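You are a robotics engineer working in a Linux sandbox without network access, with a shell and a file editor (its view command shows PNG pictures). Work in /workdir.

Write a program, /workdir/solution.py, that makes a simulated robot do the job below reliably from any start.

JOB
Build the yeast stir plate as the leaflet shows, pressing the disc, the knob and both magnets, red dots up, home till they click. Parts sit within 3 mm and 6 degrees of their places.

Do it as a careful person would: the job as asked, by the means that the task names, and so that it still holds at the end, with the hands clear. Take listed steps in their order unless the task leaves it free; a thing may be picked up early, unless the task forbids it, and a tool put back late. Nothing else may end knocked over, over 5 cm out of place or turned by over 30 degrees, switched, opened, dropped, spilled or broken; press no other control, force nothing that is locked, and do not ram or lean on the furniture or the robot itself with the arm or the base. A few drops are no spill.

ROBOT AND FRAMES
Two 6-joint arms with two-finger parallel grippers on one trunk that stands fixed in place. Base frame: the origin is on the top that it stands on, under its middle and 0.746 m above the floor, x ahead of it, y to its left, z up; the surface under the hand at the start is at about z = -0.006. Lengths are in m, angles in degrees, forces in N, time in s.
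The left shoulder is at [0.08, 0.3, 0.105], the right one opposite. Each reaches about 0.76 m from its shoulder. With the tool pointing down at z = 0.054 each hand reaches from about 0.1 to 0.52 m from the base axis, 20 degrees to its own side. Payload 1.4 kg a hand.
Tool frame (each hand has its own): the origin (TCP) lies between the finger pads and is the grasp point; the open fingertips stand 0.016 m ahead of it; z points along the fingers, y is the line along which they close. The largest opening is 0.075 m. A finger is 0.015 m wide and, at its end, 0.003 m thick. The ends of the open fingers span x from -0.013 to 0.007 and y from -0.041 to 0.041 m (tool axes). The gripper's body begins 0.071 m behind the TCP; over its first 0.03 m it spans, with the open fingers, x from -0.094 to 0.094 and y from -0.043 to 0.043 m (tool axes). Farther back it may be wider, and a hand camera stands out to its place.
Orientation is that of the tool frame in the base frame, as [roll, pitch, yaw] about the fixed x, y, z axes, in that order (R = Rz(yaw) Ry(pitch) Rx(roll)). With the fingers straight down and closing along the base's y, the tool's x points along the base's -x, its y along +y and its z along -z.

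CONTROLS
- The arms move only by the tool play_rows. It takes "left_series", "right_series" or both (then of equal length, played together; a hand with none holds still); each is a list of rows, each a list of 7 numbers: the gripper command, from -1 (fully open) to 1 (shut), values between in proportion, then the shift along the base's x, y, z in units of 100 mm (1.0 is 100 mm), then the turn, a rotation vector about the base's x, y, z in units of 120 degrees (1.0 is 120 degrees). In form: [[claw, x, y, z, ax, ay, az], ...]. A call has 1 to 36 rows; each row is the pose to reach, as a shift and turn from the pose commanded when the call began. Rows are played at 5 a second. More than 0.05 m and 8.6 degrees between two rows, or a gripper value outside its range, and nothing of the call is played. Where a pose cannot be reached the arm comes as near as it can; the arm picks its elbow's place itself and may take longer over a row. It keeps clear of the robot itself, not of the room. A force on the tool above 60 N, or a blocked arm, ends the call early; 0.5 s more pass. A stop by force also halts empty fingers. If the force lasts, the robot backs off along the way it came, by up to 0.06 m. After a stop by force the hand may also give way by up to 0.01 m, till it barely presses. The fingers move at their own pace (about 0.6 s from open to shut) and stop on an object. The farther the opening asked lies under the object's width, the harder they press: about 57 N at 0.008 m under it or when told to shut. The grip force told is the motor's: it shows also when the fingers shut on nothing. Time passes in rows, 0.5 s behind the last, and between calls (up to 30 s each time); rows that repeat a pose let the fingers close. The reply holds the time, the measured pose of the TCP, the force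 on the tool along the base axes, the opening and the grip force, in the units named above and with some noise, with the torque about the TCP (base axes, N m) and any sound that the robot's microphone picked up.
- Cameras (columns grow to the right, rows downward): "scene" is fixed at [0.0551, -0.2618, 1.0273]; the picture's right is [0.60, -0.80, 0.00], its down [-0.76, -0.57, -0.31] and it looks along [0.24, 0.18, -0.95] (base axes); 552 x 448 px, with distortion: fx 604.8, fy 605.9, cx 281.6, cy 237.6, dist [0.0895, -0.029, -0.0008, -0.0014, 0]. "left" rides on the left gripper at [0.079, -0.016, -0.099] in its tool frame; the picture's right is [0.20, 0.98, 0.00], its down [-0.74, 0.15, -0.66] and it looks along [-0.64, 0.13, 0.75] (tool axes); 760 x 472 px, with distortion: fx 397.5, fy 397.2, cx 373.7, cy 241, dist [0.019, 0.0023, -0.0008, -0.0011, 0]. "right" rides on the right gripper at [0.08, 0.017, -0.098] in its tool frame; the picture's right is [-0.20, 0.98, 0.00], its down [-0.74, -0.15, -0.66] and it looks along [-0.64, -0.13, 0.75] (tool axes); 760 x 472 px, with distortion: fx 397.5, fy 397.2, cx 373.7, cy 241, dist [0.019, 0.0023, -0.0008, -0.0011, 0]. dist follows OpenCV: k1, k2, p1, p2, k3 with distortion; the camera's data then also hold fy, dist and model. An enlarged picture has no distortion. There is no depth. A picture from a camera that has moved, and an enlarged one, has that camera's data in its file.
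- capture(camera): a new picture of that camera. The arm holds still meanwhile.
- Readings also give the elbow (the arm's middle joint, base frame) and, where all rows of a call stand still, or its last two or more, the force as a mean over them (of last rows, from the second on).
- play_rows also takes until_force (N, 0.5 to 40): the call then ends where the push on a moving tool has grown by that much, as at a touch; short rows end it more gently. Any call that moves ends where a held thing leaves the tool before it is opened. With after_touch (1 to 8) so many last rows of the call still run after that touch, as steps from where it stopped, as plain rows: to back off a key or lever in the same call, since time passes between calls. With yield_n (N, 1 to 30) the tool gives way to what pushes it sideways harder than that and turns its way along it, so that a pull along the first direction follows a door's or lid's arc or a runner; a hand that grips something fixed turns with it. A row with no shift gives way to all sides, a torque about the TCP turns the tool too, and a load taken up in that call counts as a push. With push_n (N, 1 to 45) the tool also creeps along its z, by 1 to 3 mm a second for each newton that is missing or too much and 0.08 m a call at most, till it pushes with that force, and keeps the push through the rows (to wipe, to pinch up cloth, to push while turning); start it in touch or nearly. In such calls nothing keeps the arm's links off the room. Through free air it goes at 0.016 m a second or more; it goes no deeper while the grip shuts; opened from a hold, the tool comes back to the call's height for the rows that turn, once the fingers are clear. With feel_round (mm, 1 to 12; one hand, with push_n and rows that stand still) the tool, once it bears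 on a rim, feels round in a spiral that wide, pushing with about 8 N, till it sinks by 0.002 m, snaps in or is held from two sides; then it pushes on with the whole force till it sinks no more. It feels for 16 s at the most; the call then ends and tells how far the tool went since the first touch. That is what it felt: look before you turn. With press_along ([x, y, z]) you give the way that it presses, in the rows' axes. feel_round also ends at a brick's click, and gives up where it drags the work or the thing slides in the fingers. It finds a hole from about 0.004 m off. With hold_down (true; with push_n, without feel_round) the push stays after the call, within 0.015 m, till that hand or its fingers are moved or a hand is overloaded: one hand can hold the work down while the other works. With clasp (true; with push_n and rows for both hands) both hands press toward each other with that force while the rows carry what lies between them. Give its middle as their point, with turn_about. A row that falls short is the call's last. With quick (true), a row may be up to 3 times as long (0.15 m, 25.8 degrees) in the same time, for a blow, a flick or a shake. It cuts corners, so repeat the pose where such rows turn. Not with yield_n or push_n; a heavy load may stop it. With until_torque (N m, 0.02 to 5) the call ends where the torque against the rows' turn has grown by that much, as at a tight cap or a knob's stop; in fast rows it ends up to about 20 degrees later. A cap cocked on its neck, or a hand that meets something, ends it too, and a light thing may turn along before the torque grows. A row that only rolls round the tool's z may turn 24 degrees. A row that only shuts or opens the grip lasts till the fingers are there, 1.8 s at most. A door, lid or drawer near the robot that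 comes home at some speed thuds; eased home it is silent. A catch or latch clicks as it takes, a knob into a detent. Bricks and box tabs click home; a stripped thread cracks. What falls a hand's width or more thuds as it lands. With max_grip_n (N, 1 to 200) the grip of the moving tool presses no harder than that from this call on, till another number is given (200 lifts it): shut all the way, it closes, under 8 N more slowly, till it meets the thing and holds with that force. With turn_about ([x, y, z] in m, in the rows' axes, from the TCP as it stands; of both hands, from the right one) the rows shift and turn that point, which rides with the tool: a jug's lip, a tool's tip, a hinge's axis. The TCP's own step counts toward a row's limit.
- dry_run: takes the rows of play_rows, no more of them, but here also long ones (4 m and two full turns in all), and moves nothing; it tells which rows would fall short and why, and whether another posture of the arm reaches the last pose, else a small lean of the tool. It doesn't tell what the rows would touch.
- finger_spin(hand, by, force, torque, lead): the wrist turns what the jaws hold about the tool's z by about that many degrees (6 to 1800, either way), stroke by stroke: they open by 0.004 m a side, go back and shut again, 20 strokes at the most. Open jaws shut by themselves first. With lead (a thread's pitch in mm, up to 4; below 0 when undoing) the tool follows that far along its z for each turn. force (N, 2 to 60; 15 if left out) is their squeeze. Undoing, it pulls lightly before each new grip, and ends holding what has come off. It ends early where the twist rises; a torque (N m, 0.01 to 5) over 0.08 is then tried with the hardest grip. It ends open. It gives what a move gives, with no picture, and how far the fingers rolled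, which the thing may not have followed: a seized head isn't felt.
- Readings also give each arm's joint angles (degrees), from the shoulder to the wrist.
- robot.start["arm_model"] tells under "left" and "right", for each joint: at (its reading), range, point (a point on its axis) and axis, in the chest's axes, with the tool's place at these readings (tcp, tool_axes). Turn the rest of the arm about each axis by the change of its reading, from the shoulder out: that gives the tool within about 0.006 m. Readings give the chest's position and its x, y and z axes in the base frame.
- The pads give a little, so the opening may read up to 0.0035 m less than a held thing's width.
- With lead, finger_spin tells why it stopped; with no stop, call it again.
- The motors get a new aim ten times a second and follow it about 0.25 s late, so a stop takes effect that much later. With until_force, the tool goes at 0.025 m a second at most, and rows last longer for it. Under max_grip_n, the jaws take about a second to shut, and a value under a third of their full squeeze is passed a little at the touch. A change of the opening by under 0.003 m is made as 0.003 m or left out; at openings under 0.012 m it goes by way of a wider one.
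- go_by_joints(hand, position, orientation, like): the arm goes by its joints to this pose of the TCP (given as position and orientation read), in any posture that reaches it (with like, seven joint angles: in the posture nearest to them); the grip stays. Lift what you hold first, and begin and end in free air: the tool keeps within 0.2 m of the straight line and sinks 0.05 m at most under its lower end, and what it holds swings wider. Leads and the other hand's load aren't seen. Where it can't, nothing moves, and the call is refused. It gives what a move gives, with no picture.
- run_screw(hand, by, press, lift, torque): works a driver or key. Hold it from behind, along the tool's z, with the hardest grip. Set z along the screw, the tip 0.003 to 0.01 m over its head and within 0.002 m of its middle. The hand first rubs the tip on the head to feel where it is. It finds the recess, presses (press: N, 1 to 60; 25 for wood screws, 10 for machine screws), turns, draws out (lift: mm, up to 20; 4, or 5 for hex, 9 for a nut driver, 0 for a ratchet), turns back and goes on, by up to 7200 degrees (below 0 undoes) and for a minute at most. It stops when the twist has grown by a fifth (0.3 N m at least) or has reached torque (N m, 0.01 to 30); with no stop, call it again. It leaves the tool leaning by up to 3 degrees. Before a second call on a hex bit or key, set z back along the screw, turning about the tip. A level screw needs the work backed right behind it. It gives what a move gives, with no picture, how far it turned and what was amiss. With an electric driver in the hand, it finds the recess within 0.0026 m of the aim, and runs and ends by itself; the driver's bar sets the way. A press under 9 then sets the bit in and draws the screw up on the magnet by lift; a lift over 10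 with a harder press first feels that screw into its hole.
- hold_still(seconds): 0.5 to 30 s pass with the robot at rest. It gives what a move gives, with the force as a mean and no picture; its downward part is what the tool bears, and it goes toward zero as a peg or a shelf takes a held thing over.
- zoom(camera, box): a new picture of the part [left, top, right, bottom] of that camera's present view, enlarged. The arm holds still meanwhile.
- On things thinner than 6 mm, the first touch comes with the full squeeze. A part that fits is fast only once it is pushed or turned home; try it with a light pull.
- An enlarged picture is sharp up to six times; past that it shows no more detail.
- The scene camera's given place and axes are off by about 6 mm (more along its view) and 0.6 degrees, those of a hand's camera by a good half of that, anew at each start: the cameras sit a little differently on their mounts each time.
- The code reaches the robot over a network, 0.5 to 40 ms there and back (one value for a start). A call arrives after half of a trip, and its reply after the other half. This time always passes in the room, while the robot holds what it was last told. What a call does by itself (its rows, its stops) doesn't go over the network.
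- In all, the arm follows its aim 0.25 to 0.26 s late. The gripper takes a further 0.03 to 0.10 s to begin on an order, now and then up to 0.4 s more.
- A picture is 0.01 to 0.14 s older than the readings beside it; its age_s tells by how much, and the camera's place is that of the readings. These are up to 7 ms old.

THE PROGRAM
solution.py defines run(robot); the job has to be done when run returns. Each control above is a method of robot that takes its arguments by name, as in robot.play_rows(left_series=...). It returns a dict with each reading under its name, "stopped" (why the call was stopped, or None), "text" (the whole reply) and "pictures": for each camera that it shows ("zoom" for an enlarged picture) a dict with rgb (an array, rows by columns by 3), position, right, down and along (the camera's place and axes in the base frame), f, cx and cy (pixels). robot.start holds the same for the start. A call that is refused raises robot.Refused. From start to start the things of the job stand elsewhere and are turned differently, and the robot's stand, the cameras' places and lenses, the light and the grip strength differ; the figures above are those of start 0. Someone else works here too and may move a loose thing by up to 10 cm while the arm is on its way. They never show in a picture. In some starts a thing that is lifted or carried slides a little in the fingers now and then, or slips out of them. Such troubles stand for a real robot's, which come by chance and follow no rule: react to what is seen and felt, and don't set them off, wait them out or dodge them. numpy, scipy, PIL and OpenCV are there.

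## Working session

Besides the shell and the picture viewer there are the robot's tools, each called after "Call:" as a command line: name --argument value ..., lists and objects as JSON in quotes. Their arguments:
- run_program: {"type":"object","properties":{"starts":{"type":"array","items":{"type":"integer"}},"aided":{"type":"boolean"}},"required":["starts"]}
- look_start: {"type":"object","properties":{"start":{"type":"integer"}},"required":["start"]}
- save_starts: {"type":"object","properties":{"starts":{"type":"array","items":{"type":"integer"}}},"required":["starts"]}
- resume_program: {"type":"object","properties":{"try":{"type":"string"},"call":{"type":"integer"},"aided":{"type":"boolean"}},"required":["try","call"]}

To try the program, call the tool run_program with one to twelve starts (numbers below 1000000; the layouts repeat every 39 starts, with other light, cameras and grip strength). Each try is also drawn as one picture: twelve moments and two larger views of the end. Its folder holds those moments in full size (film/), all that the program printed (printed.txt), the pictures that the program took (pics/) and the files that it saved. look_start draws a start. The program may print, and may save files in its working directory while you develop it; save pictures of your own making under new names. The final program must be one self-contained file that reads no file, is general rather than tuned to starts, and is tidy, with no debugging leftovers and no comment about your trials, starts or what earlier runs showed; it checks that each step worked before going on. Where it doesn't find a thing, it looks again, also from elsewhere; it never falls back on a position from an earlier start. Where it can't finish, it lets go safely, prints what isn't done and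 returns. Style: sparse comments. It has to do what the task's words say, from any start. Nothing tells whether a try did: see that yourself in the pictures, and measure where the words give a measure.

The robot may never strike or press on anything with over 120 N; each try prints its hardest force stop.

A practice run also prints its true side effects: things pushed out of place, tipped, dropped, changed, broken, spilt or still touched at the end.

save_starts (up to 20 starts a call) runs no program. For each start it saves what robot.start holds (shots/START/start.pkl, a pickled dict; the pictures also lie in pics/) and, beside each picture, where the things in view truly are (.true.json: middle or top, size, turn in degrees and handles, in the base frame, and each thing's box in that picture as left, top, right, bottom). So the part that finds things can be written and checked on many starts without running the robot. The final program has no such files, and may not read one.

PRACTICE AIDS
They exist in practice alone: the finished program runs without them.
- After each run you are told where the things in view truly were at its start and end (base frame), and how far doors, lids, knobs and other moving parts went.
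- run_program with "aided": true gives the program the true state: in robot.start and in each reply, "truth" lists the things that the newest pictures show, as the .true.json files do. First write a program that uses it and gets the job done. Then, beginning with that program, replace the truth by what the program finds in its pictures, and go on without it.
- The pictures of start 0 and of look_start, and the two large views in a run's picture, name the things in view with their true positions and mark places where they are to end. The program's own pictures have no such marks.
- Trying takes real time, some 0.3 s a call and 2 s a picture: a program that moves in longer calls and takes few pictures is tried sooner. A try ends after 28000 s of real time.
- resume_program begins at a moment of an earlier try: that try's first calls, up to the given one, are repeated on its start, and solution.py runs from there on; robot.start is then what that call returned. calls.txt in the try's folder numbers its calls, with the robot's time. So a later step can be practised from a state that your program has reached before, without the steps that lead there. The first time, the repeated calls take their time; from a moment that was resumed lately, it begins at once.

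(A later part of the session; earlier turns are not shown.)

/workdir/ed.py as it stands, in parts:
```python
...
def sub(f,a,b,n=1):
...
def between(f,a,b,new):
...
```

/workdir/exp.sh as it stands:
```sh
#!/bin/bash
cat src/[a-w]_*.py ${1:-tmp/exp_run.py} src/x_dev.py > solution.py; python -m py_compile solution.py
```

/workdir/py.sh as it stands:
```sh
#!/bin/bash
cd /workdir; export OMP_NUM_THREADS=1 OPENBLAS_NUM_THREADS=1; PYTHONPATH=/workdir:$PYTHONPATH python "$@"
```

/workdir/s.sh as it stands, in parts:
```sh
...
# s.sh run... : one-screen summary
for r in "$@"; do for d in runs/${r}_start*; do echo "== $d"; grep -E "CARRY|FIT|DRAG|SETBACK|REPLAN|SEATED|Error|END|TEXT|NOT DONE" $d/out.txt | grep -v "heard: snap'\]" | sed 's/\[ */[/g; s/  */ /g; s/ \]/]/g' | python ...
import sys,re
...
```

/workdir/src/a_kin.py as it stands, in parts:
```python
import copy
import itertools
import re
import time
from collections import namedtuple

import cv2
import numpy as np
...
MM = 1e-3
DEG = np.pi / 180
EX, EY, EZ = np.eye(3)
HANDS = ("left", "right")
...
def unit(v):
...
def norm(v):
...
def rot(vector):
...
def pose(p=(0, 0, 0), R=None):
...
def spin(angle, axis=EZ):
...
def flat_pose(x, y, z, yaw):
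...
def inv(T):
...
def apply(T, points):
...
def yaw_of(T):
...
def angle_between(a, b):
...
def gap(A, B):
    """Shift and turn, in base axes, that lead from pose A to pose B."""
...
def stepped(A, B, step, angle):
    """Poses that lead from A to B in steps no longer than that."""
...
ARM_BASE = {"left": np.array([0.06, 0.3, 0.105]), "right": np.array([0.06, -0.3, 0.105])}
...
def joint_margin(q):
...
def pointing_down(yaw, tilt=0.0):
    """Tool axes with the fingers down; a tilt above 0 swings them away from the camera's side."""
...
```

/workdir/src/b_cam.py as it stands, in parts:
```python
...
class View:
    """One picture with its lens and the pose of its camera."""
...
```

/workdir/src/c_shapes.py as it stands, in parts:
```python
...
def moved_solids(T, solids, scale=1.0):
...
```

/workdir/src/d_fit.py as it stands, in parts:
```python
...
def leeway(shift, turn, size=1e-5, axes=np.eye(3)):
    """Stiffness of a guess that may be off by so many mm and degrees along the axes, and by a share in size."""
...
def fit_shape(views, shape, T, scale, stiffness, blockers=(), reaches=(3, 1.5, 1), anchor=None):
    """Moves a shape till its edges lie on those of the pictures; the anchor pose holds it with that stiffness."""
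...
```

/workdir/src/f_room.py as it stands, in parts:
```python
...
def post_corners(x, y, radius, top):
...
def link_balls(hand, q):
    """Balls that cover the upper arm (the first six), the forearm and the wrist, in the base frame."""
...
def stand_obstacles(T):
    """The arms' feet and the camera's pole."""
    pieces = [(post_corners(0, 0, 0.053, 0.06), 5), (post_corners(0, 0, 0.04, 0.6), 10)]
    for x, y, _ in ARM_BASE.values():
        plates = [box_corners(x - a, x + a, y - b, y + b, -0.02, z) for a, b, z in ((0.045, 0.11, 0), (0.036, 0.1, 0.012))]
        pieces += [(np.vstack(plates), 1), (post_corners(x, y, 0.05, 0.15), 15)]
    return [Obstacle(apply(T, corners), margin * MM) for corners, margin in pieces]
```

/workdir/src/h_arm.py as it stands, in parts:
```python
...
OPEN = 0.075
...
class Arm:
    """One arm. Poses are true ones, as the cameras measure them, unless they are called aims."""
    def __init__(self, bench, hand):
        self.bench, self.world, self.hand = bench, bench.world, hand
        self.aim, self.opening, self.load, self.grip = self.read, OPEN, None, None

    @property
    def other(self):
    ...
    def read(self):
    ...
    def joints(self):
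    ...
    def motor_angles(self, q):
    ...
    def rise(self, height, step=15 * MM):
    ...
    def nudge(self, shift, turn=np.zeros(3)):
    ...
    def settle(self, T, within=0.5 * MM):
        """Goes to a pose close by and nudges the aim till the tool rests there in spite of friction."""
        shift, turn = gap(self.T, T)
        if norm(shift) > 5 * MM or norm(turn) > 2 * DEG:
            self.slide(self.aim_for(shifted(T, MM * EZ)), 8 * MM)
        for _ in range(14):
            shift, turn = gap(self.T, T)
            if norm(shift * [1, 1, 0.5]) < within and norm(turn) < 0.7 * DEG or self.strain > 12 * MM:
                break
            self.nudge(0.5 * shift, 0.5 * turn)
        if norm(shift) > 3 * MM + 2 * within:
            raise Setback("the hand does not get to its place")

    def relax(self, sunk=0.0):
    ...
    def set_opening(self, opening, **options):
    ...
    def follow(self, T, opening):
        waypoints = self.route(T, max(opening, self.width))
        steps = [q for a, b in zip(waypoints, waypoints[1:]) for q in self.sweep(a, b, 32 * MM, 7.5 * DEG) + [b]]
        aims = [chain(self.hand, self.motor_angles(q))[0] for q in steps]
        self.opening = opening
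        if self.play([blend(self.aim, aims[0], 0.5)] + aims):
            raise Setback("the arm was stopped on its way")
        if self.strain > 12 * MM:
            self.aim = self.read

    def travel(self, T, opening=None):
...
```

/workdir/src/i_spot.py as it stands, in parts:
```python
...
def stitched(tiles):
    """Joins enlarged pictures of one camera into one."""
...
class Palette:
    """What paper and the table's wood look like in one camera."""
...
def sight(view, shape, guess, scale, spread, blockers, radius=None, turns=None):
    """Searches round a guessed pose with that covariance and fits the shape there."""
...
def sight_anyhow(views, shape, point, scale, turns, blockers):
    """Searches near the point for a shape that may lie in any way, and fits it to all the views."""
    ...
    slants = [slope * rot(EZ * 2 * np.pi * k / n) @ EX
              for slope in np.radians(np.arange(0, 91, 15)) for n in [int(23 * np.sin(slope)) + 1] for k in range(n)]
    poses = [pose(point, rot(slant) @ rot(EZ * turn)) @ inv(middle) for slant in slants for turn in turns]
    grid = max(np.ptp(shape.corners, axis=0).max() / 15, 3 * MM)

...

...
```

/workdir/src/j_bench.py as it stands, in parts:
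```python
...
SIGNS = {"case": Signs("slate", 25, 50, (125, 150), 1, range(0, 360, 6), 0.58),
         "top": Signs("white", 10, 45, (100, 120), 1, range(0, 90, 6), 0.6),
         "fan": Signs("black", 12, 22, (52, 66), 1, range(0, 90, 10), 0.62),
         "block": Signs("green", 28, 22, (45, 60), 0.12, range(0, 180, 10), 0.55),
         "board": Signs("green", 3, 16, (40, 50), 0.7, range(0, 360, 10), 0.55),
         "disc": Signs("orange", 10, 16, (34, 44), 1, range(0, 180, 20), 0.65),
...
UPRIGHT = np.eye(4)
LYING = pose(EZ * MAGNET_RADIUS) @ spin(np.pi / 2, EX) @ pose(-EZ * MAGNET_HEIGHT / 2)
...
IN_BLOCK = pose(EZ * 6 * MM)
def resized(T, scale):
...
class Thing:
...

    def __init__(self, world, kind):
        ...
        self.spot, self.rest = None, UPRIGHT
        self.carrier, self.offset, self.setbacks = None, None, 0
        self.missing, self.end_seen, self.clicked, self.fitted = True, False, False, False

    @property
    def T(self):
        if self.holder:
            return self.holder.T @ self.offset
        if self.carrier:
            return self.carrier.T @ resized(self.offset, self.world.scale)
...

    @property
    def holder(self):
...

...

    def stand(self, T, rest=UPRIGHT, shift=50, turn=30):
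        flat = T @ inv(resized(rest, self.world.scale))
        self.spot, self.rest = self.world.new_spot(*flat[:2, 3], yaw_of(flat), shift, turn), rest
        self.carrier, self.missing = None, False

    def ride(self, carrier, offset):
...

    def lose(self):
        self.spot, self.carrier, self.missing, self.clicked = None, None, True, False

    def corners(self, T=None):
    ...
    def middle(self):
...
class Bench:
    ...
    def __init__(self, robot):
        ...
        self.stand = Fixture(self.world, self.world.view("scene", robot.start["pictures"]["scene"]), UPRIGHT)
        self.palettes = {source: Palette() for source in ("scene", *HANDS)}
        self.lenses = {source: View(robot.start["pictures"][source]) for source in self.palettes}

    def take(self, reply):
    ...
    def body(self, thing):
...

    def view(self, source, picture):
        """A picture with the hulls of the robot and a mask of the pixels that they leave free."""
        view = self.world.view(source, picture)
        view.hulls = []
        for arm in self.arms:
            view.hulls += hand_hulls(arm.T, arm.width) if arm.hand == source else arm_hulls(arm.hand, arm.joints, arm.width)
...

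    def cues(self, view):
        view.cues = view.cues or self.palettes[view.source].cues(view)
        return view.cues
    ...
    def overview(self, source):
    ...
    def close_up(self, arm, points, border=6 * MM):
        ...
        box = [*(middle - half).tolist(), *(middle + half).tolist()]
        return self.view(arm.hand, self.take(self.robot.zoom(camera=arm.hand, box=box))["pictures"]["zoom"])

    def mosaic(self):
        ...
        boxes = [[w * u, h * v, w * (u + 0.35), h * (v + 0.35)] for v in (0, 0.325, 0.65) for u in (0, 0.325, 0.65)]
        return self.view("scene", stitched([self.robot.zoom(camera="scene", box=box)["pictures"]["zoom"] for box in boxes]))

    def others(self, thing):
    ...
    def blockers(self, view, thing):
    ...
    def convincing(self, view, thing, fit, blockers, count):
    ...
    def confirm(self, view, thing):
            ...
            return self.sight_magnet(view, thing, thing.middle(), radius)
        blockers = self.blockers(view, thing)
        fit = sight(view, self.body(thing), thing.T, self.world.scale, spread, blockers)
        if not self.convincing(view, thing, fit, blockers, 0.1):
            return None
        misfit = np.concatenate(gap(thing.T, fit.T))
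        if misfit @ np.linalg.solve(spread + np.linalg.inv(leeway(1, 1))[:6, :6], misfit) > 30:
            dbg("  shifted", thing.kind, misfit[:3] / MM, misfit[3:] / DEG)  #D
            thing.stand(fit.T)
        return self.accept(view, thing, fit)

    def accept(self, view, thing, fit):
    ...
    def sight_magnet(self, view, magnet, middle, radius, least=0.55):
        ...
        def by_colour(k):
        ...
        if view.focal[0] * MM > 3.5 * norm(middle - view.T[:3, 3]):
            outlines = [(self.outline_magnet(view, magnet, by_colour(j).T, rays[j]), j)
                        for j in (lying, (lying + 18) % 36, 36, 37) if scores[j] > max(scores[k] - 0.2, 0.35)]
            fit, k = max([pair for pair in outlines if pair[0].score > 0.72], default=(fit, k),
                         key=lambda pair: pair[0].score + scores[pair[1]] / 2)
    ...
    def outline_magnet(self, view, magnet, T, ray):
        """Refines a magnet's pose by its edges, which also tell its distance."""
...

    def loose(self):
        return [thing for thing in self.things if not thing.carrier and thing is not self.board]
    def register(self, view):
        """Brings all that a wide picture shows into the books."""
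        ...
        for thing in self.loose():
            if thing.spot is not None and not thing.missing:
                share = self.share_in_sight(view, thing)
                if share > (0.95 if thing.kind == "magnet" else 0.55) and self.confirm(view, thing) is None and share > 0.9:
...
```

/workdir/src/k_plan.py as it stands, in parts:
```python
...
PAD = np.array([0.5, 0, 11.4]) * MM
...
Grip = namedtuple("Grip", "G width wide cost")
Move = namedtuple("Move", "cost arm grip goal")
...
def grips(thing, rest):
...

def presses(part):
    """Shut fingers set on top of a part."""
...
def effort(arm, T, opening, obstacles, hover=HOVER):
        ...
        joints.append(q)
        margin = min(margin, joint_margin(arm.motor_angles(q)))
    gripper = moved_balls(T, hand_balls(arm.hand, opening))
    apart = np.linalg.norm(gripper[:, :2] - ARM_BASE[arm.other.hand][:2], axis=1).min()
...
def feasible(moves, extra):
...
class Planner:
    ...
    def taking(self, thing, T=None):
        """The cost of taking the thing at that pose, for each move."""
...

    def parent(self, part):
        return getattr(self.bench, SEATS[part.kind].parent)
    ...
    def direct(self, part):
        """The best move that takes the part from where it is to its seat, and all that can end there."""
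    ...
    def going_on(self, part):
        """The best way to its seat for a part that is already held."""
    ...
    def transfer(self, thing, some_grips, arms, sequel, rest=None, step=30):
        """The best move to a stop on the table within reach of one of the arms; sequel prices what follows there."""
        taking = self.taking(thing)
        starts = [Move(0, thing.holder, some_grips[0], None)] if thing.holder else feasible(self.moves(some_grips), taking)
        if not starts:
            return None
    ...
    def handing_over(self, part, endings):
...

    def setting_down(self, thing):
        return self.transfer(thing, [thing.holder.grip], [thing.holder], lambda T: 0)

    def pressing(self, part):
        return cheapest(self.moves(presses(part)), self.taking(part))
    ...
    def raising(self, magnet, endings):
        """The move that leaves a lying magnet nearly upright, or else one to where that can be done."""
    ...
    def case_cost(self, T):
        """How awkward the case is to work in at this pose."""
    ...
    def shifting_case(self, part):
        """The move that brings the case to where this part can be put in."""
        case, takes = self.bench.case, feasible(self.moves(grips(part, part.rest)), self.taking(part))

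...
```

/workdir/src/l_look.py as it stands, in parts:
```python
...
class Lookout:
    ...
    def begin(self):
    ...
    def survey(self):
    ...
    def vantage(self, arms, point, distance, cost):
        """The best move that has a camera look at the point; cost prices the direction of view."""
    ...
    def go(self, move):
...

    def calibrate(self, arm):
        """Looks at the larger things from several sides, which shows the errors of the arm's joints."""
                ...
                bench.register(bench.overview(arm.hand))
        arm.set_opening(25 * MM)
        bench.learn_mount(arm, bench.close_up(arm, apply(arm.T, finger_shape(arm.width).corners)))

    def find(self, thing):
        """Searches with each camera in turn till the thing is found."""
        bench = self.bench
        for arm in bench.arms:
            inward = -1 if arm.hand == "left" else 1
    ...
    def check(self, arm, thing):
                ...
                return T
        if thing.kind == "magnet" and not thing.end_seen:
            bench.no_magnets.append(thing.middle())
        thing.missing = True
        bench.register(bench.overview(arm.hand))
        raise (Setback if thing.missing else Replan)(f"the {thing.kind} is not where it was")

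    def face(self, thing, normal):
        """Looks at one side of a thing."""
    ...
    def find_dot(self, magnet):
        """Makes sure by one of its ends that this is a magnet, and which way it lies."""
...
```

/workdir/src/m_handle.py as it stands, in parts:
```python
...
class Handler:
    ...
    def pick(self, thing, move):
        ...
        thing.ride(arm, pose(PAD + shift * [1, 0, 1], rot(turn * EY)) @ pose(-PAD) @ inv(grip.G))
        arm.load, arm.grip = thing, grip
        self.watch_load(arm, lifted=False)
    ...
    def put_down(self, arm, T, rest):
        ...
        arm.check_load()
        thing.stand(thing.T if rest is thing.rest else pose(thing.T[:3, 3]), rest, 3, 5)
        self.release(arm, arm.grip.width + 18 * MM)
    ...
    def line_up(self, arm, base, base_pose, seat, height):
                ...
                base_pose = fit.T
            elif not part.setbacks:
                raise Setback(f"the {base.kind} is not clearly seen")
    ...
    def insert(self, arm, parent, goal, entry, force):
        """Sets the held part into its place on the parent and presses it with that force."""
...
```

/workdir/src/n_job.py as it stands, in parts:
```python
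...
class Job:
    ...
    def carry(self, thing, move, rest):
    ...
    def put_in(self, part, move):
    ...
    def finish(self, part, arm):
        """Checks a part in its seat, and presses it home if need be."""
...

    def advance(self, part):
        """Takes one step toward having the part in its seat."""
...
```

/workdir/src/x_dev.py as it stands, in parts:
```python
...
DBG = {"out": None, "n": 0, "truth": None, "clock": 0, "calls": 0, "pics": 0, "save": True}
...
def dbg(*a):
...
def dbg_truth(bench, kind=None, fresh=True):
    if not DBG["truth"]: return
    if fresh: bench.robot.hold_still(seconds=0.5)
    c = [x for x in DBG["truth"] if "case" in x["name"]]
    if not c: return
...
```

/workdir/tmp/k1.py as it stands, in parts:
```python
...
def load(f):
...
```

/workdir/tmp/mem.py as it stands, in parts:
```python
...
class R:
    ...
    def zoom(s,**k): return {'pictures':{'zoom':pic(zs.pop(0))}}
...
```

View /workdir/tmp/m.jpg

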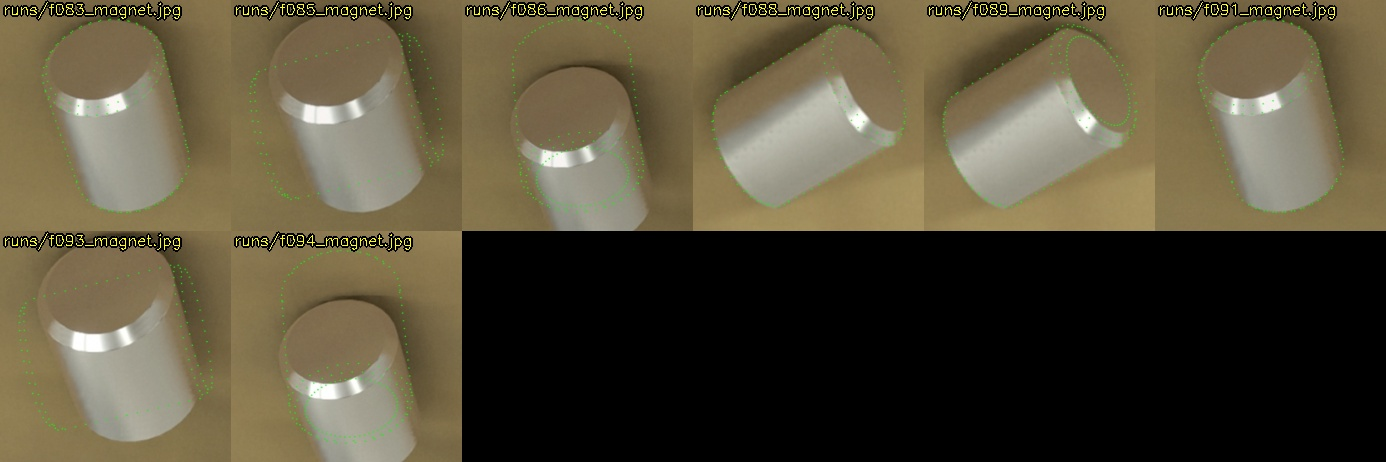

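```bash
cd /workdir && cat > tmp/e1.py <<'E'
from ed import *
# palettes by kind of picture
sub('j_bench.py','''        self.palettes = {source: Palette() for source in ("scene", *HANDS)}
        self.lenses = {source: View(robot.start["pictures"][source]) for source in self.palettes}
''','''        self.lenses = {source: View(robot.start["pictures"][source]) for source in ("scene", *HANDS)}
        self.palettes = {source: Palette() for source in ("zoom", *self.lenses)}
''')
sub('j_bench.py','def view(self, source, picture):','def view(self, source, picture, enlarged=False):')
sub('j_bench.py','        view.hulls = []\n','        view.hulls, view.palette = [], self.palettes["zoom" if enlarged else source]\n')
sub('j_bench.py','self.palettes[view.source]','view.palette',0)
sub('j_bench.py','box=box))["pictures"]["zoom"])\n','box=box))["pictures"]["zoom"], True)\n')
sub('j_bench.py','''        return self.view("scene", stitched([self.robot.zoom(camera="scene", box=box)["pictures"]["zoom"] for box in boxes]))''',
'''        tiles = [self.take(self.robot.zoom(camera="scene", box=box))["pictures"]["zoom"] for box in boxes]
        return self.view("scene", stitched(tiles), True)''')
# confirm
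between('j_bench.py','''        blockers = self.blockers(view, thing)
        fit = sight(view, self.body(thing), thing.T''','''        misfit = np.concatenate''','''        blockers = self.blockers(view, thing)
        for spread in (spread, 4 * spread + np.linalg.inv(leeway(3, 1))[:6, :6]):
            fit = sight(view, self.body(thing), thing.T, self.world.scale, spread, blockers)
            if self.convincing(view, thing, fit, blockers, 0.1):
                break
        else:
            return None
''')
sub('j_bench.py','''            thing.stand(fit.T)
        return self.accept(view, thing, fit)''','''            thing.stand(fit.T, thing.rest)
        return self.accept(view, thing, fit)''')
# magnet: believed pose
sub('j_bench.py','''            outlines = [(self.outline_magnet(view, magnet, by_colour(j).T, rays[j]), j)
                        for j in (lying, (lying + 18) % 36, 36, 37) if scores[j] > max(scores[k] - 0.2, 0.35)]
''','''            starts = [(by_colour(j).T, j) for j in (lying, (lying + 18) % 36, 36, 37) if scores[j] > max(scores[k] - 0.2, 0.35)]
            if known and magnet.end_seen:
                starts.append((magnet.T, int(np.argmax([T[:3, 2] @ magnet.T[:3, 2] for T in poses]))))
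            outlines = [(self.outline_magnet(view, magnet, T, rays[j]), j) for T, j in starts]
''')
# fallen things
sub('j_bench.py','''        self.carrier, self.offset, self.setbacks = None, None, 0
''','''        self.carrier, self.offset, self.lost_at, self.setbacks = None, None, None, 0
''')
sub('j_bench.py','''        self.carrier, self.missing = None, False
''','''        self.carrier, self.lost_at, self.missing = None, None, False
''')
sub('j_bench.py','''    def lose(self):
''','''    def lose(self):
        self.lost_at = self.middle()
''')
sub('j_bench.py','''    def stand(self, T, rest=UPRIGHT''','''    @property
    def astray(self):
        return self.rest is not UPRIGHT and self.rest is not LYING

    def stand(self, T, rest=UPRIGHT''')
sub('j_bench.py','''    def loose(self):''','''    def discover_fallen(self, views, thing, point):
        """Looks near the point for a thing that may lie askew, overturned or on something else."""
        world, shape = self.world, self.body(thing)
        solids = [solid for other in self.others(thing) for solid in moved_solids(other.T, other.shape.solids, world.scale)]
        turns = np.radians(np.arange(0, SIGNS[thing.kind].turns.stop, 15))
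        rough = sight_anyhow(views, shape, point, world.scale, turns, solids)
        fit, view = max(((fit_shape([view], shape, rough.T, world.scale, leeway(2, 1.5), solids + view.robot), view)
                         for view in views), key=lambda pair: pair[0].count)
        dbg("FALLEN", thing.kind, rough.score, rough.count, np.arccos(min(fit.T[2, 2], 1)) / DEG, (fit.T[2, 3] - world.table) / MM)  #D
        if rough.score > 0.45 and self.convincing(view, thing, fit, solids + view.robot, 0.2):
            rest = resized(inv(flat_pose(*fit.T[:2, 3], world.table, yaw_of(fit.T))) @ fit.T, 1 / world.scale)
            thing.stand(fit.T, UPRIGHT if rest[2, 2] > np.cos(3 * DEG) and rest[2, 3] < 4 * MM else rest)
            self.accept(view, thing, fit)

    def loose(self):''')
sub('j_bench.py','''            if thing.spot is not None and not thing.missing:
                share''','''            if thing.spot is not None and not (thing.missing and thing.kind == "magnet"):
                share''')

# lookout
between('l_look.py','    def calibrate','        arm.set_opening(25 * MM)','''    def look_from(self, arm, point, distance, side, slope):
        """Aims a camera at the point, so many degrees aside from the arm's own bearing and off the vertical."""
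        outward = rot(EZ * side * DEG) @ unit((point - ARM_BASE[arm.hand]) * [1, 1, 0])
        wanted = np.sin(slope * DEG) * outward - np.cos(slope * DEG) * EZ
        return self.go(self.vantage([arm], point, distance, lambda ray: 5 * angle_between(ray, wanted)))

    def calibrate(self, arm):
        """Looks at the larger things from several sides, which shows the errors of the arm's joints."""
        bench, base = self.bench, ARM_BASE[arm.hand]
        for k, (side, slope) in enumerate(((0, 25), (-70, 30), (70, 20), (15, 50))):
            marks = sorted((thing.middle() for thing in (bench.case, bench.top, bench.fan, bench.block) if not thing.missing),
                           key=lambda point: abs(norm(point - base) - 0.35))
            point = marks[k % len(marks[:2])] if marks else np.array([0.35, base[1] / 2, 0])
            if self.look_from(arm, point, 0.3, side, slope):
                bench.register(bench.overview(arm.hand))
''')
sub('l_look.py','''    def find(self, thing):
        """Searches with each camera in turn till the thing is found."""
        bench = self.bench
''','''    def seek_fallen(self, thing):
        """Looks from three sides at the place where a thing was lost."""
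        point = np.append(thing.lost_at[:2], self.world.table + 32 * MM)
        arm = min(self.bench.arms, key=lambda arm: abs(norm(point - ARM_BASE[arm.hand]) - 0.35) + bool(arm.load))
        size = np.ptp(thing.shape.corners, axis=0).max()
        views = [self.bench.close_up(arm, point[None], 45 * MM + size / 2) for side, slope in ((0, 12), (-90, 25), (90, 25))
                 if self.look_from(arm, point, 0.2 + size / 2, side, slope)]
        if len(views) > 1:
            self.bench.discover_fallen(views, thing, point)

    def find(self, thing):
        """Searches with each camera in turn till the thing is found."""
        bench = self.bench
        if thing.missing and thing.lost_at is not None and thing.kind != "magnet":
            self.seek_fallen(thing)
''')
sub('i_spot.py','''    poses = [pose(point, rot(slant) @ rot(EZ * turn)) @ inv(middle) for slant in slants for turn in turns]
''','''    poses = [pose(point + height * EZ, rot(slant) @ rot(EZ * turn)) @ inv(middle)
             for height in (0, 22 * MM) for slant in slants for turn in turns]
''')

# planner
sub('k_plan.py','''def presses(part):''','''def salvaging_grips(thing):
    """Grips from all sides, for a thing that lies anyhow."""
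    usual, s = grips(thing, UPRIGHT), thing.world.scale * MM
    if thing.kind in ("case", "top", "board"):
        return usual
    width, (height, offsets, step) = usual[0].width, {
        "fan": (10, (0, -12, 12, -22, 22), 90), "disc": (7, (0,), 15), "knob": (10, (0,), 15), "magnet": (5, (0,), 30)}[thing.kind]
    return [Grip(spin(yaw * DEG) @ pose(np.array([offset, 0, height]) * s, pointing_down(0, tilt * DEG)) @ pose(-PAD),
                 width, min(width + 2 * slack * MM, OPEN), abs(offset) / 40 + (9 - slack) / 5)
            for yaw in range(0, 360, step) for tilt in range(-180, 180, 10) for offset in offsets for slack in (9, 3)]


def presses(part):''')
sub('k_plan.py','''        margin = min(margin, joint_margin(arm.motor_angles(q)))
''','''        motors = arm.motor_angles(q)
        margin = min(margin, joint_margin(motors))
        if np.linalg.norm(link_balls(arm.hand, motors)[:, :2], axis=1).min() < 0.11:  # the robot shuns its pole
            return np.inf
''')
sub('k_plan.py','''    def pressing(self, part):''','''    def righting(self, thing):
        """The move that sets a fallen thing on the table as nearly upright as the wrist allows."""
        from_above = [grip for grip in salvaging_grips(thing) if (thing.T @ grip.G)[2, 2] < -0.55]
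        options = []
        for move in feasible(self.moves(from_above), self.taking(thing)):
            G = move.grip.G
            tilt = np.arctan2(-G[2, 0], -G[2, 2])
            for k, limits in enumerate(((-24, 35), (-32, 45), (-40, 55))):
                turned = spin(tilt - np.clip(tilt, *np.radians(limits)), G[:3, 1])
                lean = np.arccos(min(turned[2, 2], 1)) / DEG
                rest = pose(-apply(turned, thing.shape.corners)[:, 2].min() * EZ) @ turned
                options.append((move.cost + k + lean / 12, move.grip, rest))
        options.sort(key=lambda option: option[0])
        dbg("righting", len(options), [(round(c, 1), round(r[2, 2], 2)) for c, g, r in options[:6]])  #D
        moves = (self.transfer(thing, [grip], self.bench.arms, lambda T: 0, rest) for _, grip, rest in options[:8])
        return next(filter(None, moves), None)

    def pressing(self, part):''')
sub('f_room.py','(post_corners(0, 0, 0.04, 0.6), 10)','(post_corners(0, 0, 0.04, 0.6), 18)')

# arm
between('h_arm.py','''        for _ in range(14):
            shift, turn = gap(self.T, T)''','''                break
            self.nudge(0.5''','''        bearable = self.strain + 10 * MM
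        for _ in range(14):
            shift, turn = gap(self.T, T)
            if norm(shift * [1, 1, 0.5]) < within and norm(turn) < 0.7 * DEG or self.strain > bearable:
''')
sub('h_arm.py','''        if norm(shift) > 3 * MM + 2 * within:
''','''        if norm(shift) > 3 * MM + 2 * within:
            dbg("  unsettled", shift / MM, turn / DEG, gap(self.aim, self.read)[0] / MM, self.force)  #D
''')
sub('h_arm.py','''        if self.strain > 12 * MM:
            self.aim = self.read
''','''        dbg("  arrived", self.hand, gap(self.aim, self.read)[0] / MM, gap(self.aim, self.read)[1] / DEG)  #D
        if self.strain > 25 * MM:
            self.aim = self.read
''')
sub('m_handle.py','thing.stand(thing.T if rest is thing.rest else pose(thing.T[:3, 3]), rest, 3, 5)','thing.stand(thing.T, rest, 3, 5)\n        thing.lost_at = thing.middle()')

between('n_job.py','    def advance',None,'''    def unload(self, arm):
        bench, thing = self.bench, arm.load
        if thing is bench.board and not bench.block.missing:
            self.handler.insert(arm, bench.block, IN_BLOCK, 11, 0)
        else:
            self.carry(thing, self.plan.setting_down(thing), LYING if thing.rest is LYING else UPRIGHT)

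    def advance(self, part):
        """Takes one step toward having the part in its seat."""
        plan, case = self.plan, self.bench.case
        for arm in self.bench.arms:
            if arm.load not in (None, part):
                self.unload(arm)
        self.lookout.find(case)
        if part.carrier is plan.parent(part):
            return self.finish(part, self.lookout.face(part, EZ))
        if part.holder:
            move = part.rest is UPRIGHT and part.setbacks - part.setbacks_when_taken < 4 and plan.going_on(part)
            return self.put_in(part, move) if move else self.unload(part.holder)
        self.lookout.find(part)
        if part.kind == "magnet" and not part.end_seen:
            self.lookout.find_dot(part)
        part.setbacks_when_taken = part.setbacks
        if part.astray:
            return self.carry(part, plan.righting(part), UPRIGHT)
        move, endings = plan.direct(part)
        if not endings or part.kind == "board" and (not move or plan.case_cost(case.T) > 2):
            self.carry(case, plan.shifting_case(part), UPRIGHT)
        elif part.rest is LYING:
            self.carry(part, *plan.raising(part, endings))
        elif move:
            self.put_in(part, move)
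        else:
            self.carry(part, plan.handing_over(part, endings), UPRIGHT)

    def recover(self):
        """Eases the arms, and looks where everything is now."""
        fallen = [arm.load for arm in self.bench.arms if arm.load and not arm.grips(arm.grip.width)]
        for arm in self.bench.arms:
            with contextlib.suppress(Setback):
                arm.relax()
            if arm.load and not arm.grips(arm.grip.width):
                thing, arm.load = arm.load, None
                thing.lose()
                with contextlib.suppress(Setback):
                    self.lookout.find(thing)
        with contextlib.suppress(Setback):
            self.lookout.survey()

    def next_part(self):
        left = [part for part in self.steps if not part.fitted]
        return min((part for part in left if part.kind == left[0].kind), key=lambda part: part.setbacks // 4, default=None)

    def work(self):
        self.lookout.begin()
        while (part := self.next_part()) and part.setbacks < 20:
            self.plan.jitter = 0.25 * int(part.setbacks)
            part.setbacks += 0.3
            try:
                self.advance(part)
            except Replan as trouble:
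                dbg("REPLAN", trouble)  #D
                part.setbacks += 0.7
            except Setback as trouble:
                dbg("SETBACK", trouble)  #D
                part.setbacks += 1.7
                self.recover()
        self.lookout.survey()
        dbg_truth(self.bench)  #D


def run(robot):
    Job(robot).work()
''')
sub('n_job.py','''        fallen = [arm.load for arm in self.bench.arms if arm.load and not arm.grips(arm.grip.width)]
''','')
sub('x_dev.py','''    if fresh: bench.robot.hold_still(seconds=0.5)
''','''    if fresh: bench.robot.hold_still(seconds=0.5); pickle.dump((bench.world.__dict__, DBG["truth"]), open("world.pkl", "wb"))
''')
E
./py.sh tmp/e1.py; sed -n 155,158p src/a_kin.py; cat > tmp/exp_run.py <<'E'


DROPS = {"fan": 2, "top": 1}
_play = Arm.play
_follow = Arm.follow
def follow(self, T, opening):
    k = self.load and self.load.kind
    case = self.bench.case
    if DROPS.get(k) and self.load.rest is UPRIGHT and norm((T[:3, 3] - case.T[:3, 3])[:2]) < 0.08:
        DROPS[k] -= 1
        rng = np.random.default_rng(int(abs(self.read[0, 3]) * 1e7) % 1000)
        d = rng.uniform(0.01, 0.11) if k != "top" else rng.uniform(0.05, 0.13)
        def play(aims, **o):
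            del self.play
            aims = [T for a, b in zip([self.aim] + aims, aims) for T in stepped(a, b, 15 * MM, 8 * DEG)]
            n = next((i for i, a in enumerate(aims) if norm((a[:3, 3] - aims[-1][:3, 3] + T[:3, 3] - case.T[:3, 3])[:2]) < d), len(aims) - 1)
            self.play(aims[:n + 1])
            self.set_opening(OPEN); self.rise(0.04); self.set_opening(0)
            dbg("DROPPED", k, d); dbg_truth(self.bench, k)
            return "dropped"
        self.play = play
    _follow(self, T, opening)
Arm.follow = follow
E
./exp.sh; sed -i 's/CARRY|FIT|/DROPPED|FALLEN|CARRY|FIT|/' s.sh
```

```text
def pointing_down(yaw, tilt=0.0):
    """Tool axes with the fingers down; a tilt above 0 swings them away from the camera's side."""
    return rot(EZ * yaw) @ np.diag([-1.0, 1, -1]) @ rot(-EY * tilt)
```

```bash
cd /workdir && cat > tmp/e1.py <<'E'
from ed import *
sub('a_kin.py','import copy\n','import copy\n')
sub('a_kin.py','from collections import namedtuple\n','from collections import namedtuple\nfrom contextlib import suppress\n')
sub('n_job.py','contextlib.suppress','suppress',0)
sub('n_job.py','part.setbacks - part.setbacks_when_taken < 4','part.holder.misses < 2')
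sub('n_job.py','        part.setbacks_when_taken = part.setbacks\n','')
sub('n_job.py','''        for arm in self.bench.arms:
            with suppress''','''        for arm in self.bench.arms:
            arm.misses += 1
            with suppress''')
sub('n_job.py','part.setbacks // 4','part.setbacks // 2')
between('n_job.py','        while (part :=','        self.lookout.survey()\n        dbg_truth','''        while (part := self.next_part()) and part.tries < 25 and part.setbacks < 8:
            self.plan.jitter = 0.15 * max(part.tries - 3, 0) + 0.3 * part.setbacks
            part.tries += 1
            try:
                self.advance(part)
            except Replan as trouble:
                dbg("REPLAN", trouble)  #D
            except Setback as trouble:
                dbg("SETBACK", trouble)  #D
                part.setbacks += 1
                self.recover()
''')
sub('j_bench.py','''        self.carrier, self.offset, self.lost_at, self.setbacks = None, None, None, 0
''','''        self.carrier, self.offset, self.lost_at = None, None, None
        self.tries, self.setbacks = 0, 0
''')
sub('h_arm.py','''        self.aim, self.opening, self.load, self.grip = self.read, OPEN, None, None
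''','''        self.aim, self.opening = self.read, OPEN
        self.load, self.grip, self.misses = None, None, 0
''')
sub('m_handle.py','arm.load, arm.grip = thing, grip','arm.load, arm.grip, arm.misses = thing, grip, 0')
sub('m_handle.py','elif not part.setbacks:','elif not arm.misses:')
sub('k_plan.py','''    def setting_down(self, thing):
''','''    def setting_down(self, thing):
        if thing.astray:
            return self.righting(thing)
''')
sub('k_plan.py','''        options = []
        for move in feasible(self.moves(from_above), self.taking(thing)):
''','''        options = []
        for move in self.starts(thing, from_above):
''')
sub('k_plan.py','''        taking = self.taking(thing)
        starts = [Move(0, thing.holder, some_grips[0], None)] if thing.holder else feasible(self.moves(some_grips), taking)
''','''        taking, starts = self.taking(thing), self.starts(thing, some_grips)
''')
sub('k_plan.py','''    def parent(self, part):''','''    def starts(self, thing, some_grips):
        if thing.holder:
            return [Move(0, thing.holder, thing.holder.grip, None)]
        return feasible(self.moves(some_grips), self.taking(thing))

    def parent(self, part):''')
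sub('k_plan.py','self.transfer(thing, [thing.holder.grip], [thing.holder]','self.transfer(thing, [], [thing.holder]')
sub('k_plan.py','feasible(self.moves(grips(part, part.rest)), self.taking(part))','self.starts(part, grips(part, part.rest))')
sub('l_look.py','''        if thing.kind == "magnet" and not thing.end_seen:
            bench.no_magnets.append(thing.middle())
        thing.missing = True
        bench.register(bench.overview(arm.hand))
''','''        if thing.kind == "magnet" and not thing.end_seen:
            bench.no_magnets.append(thing.middle())
        thing.missing = True
        bench.register(bench.overview(arm.hand))
''')
E
./py.sh tmp/e1.py; ./exp.sh
```

```text
(no output)
```

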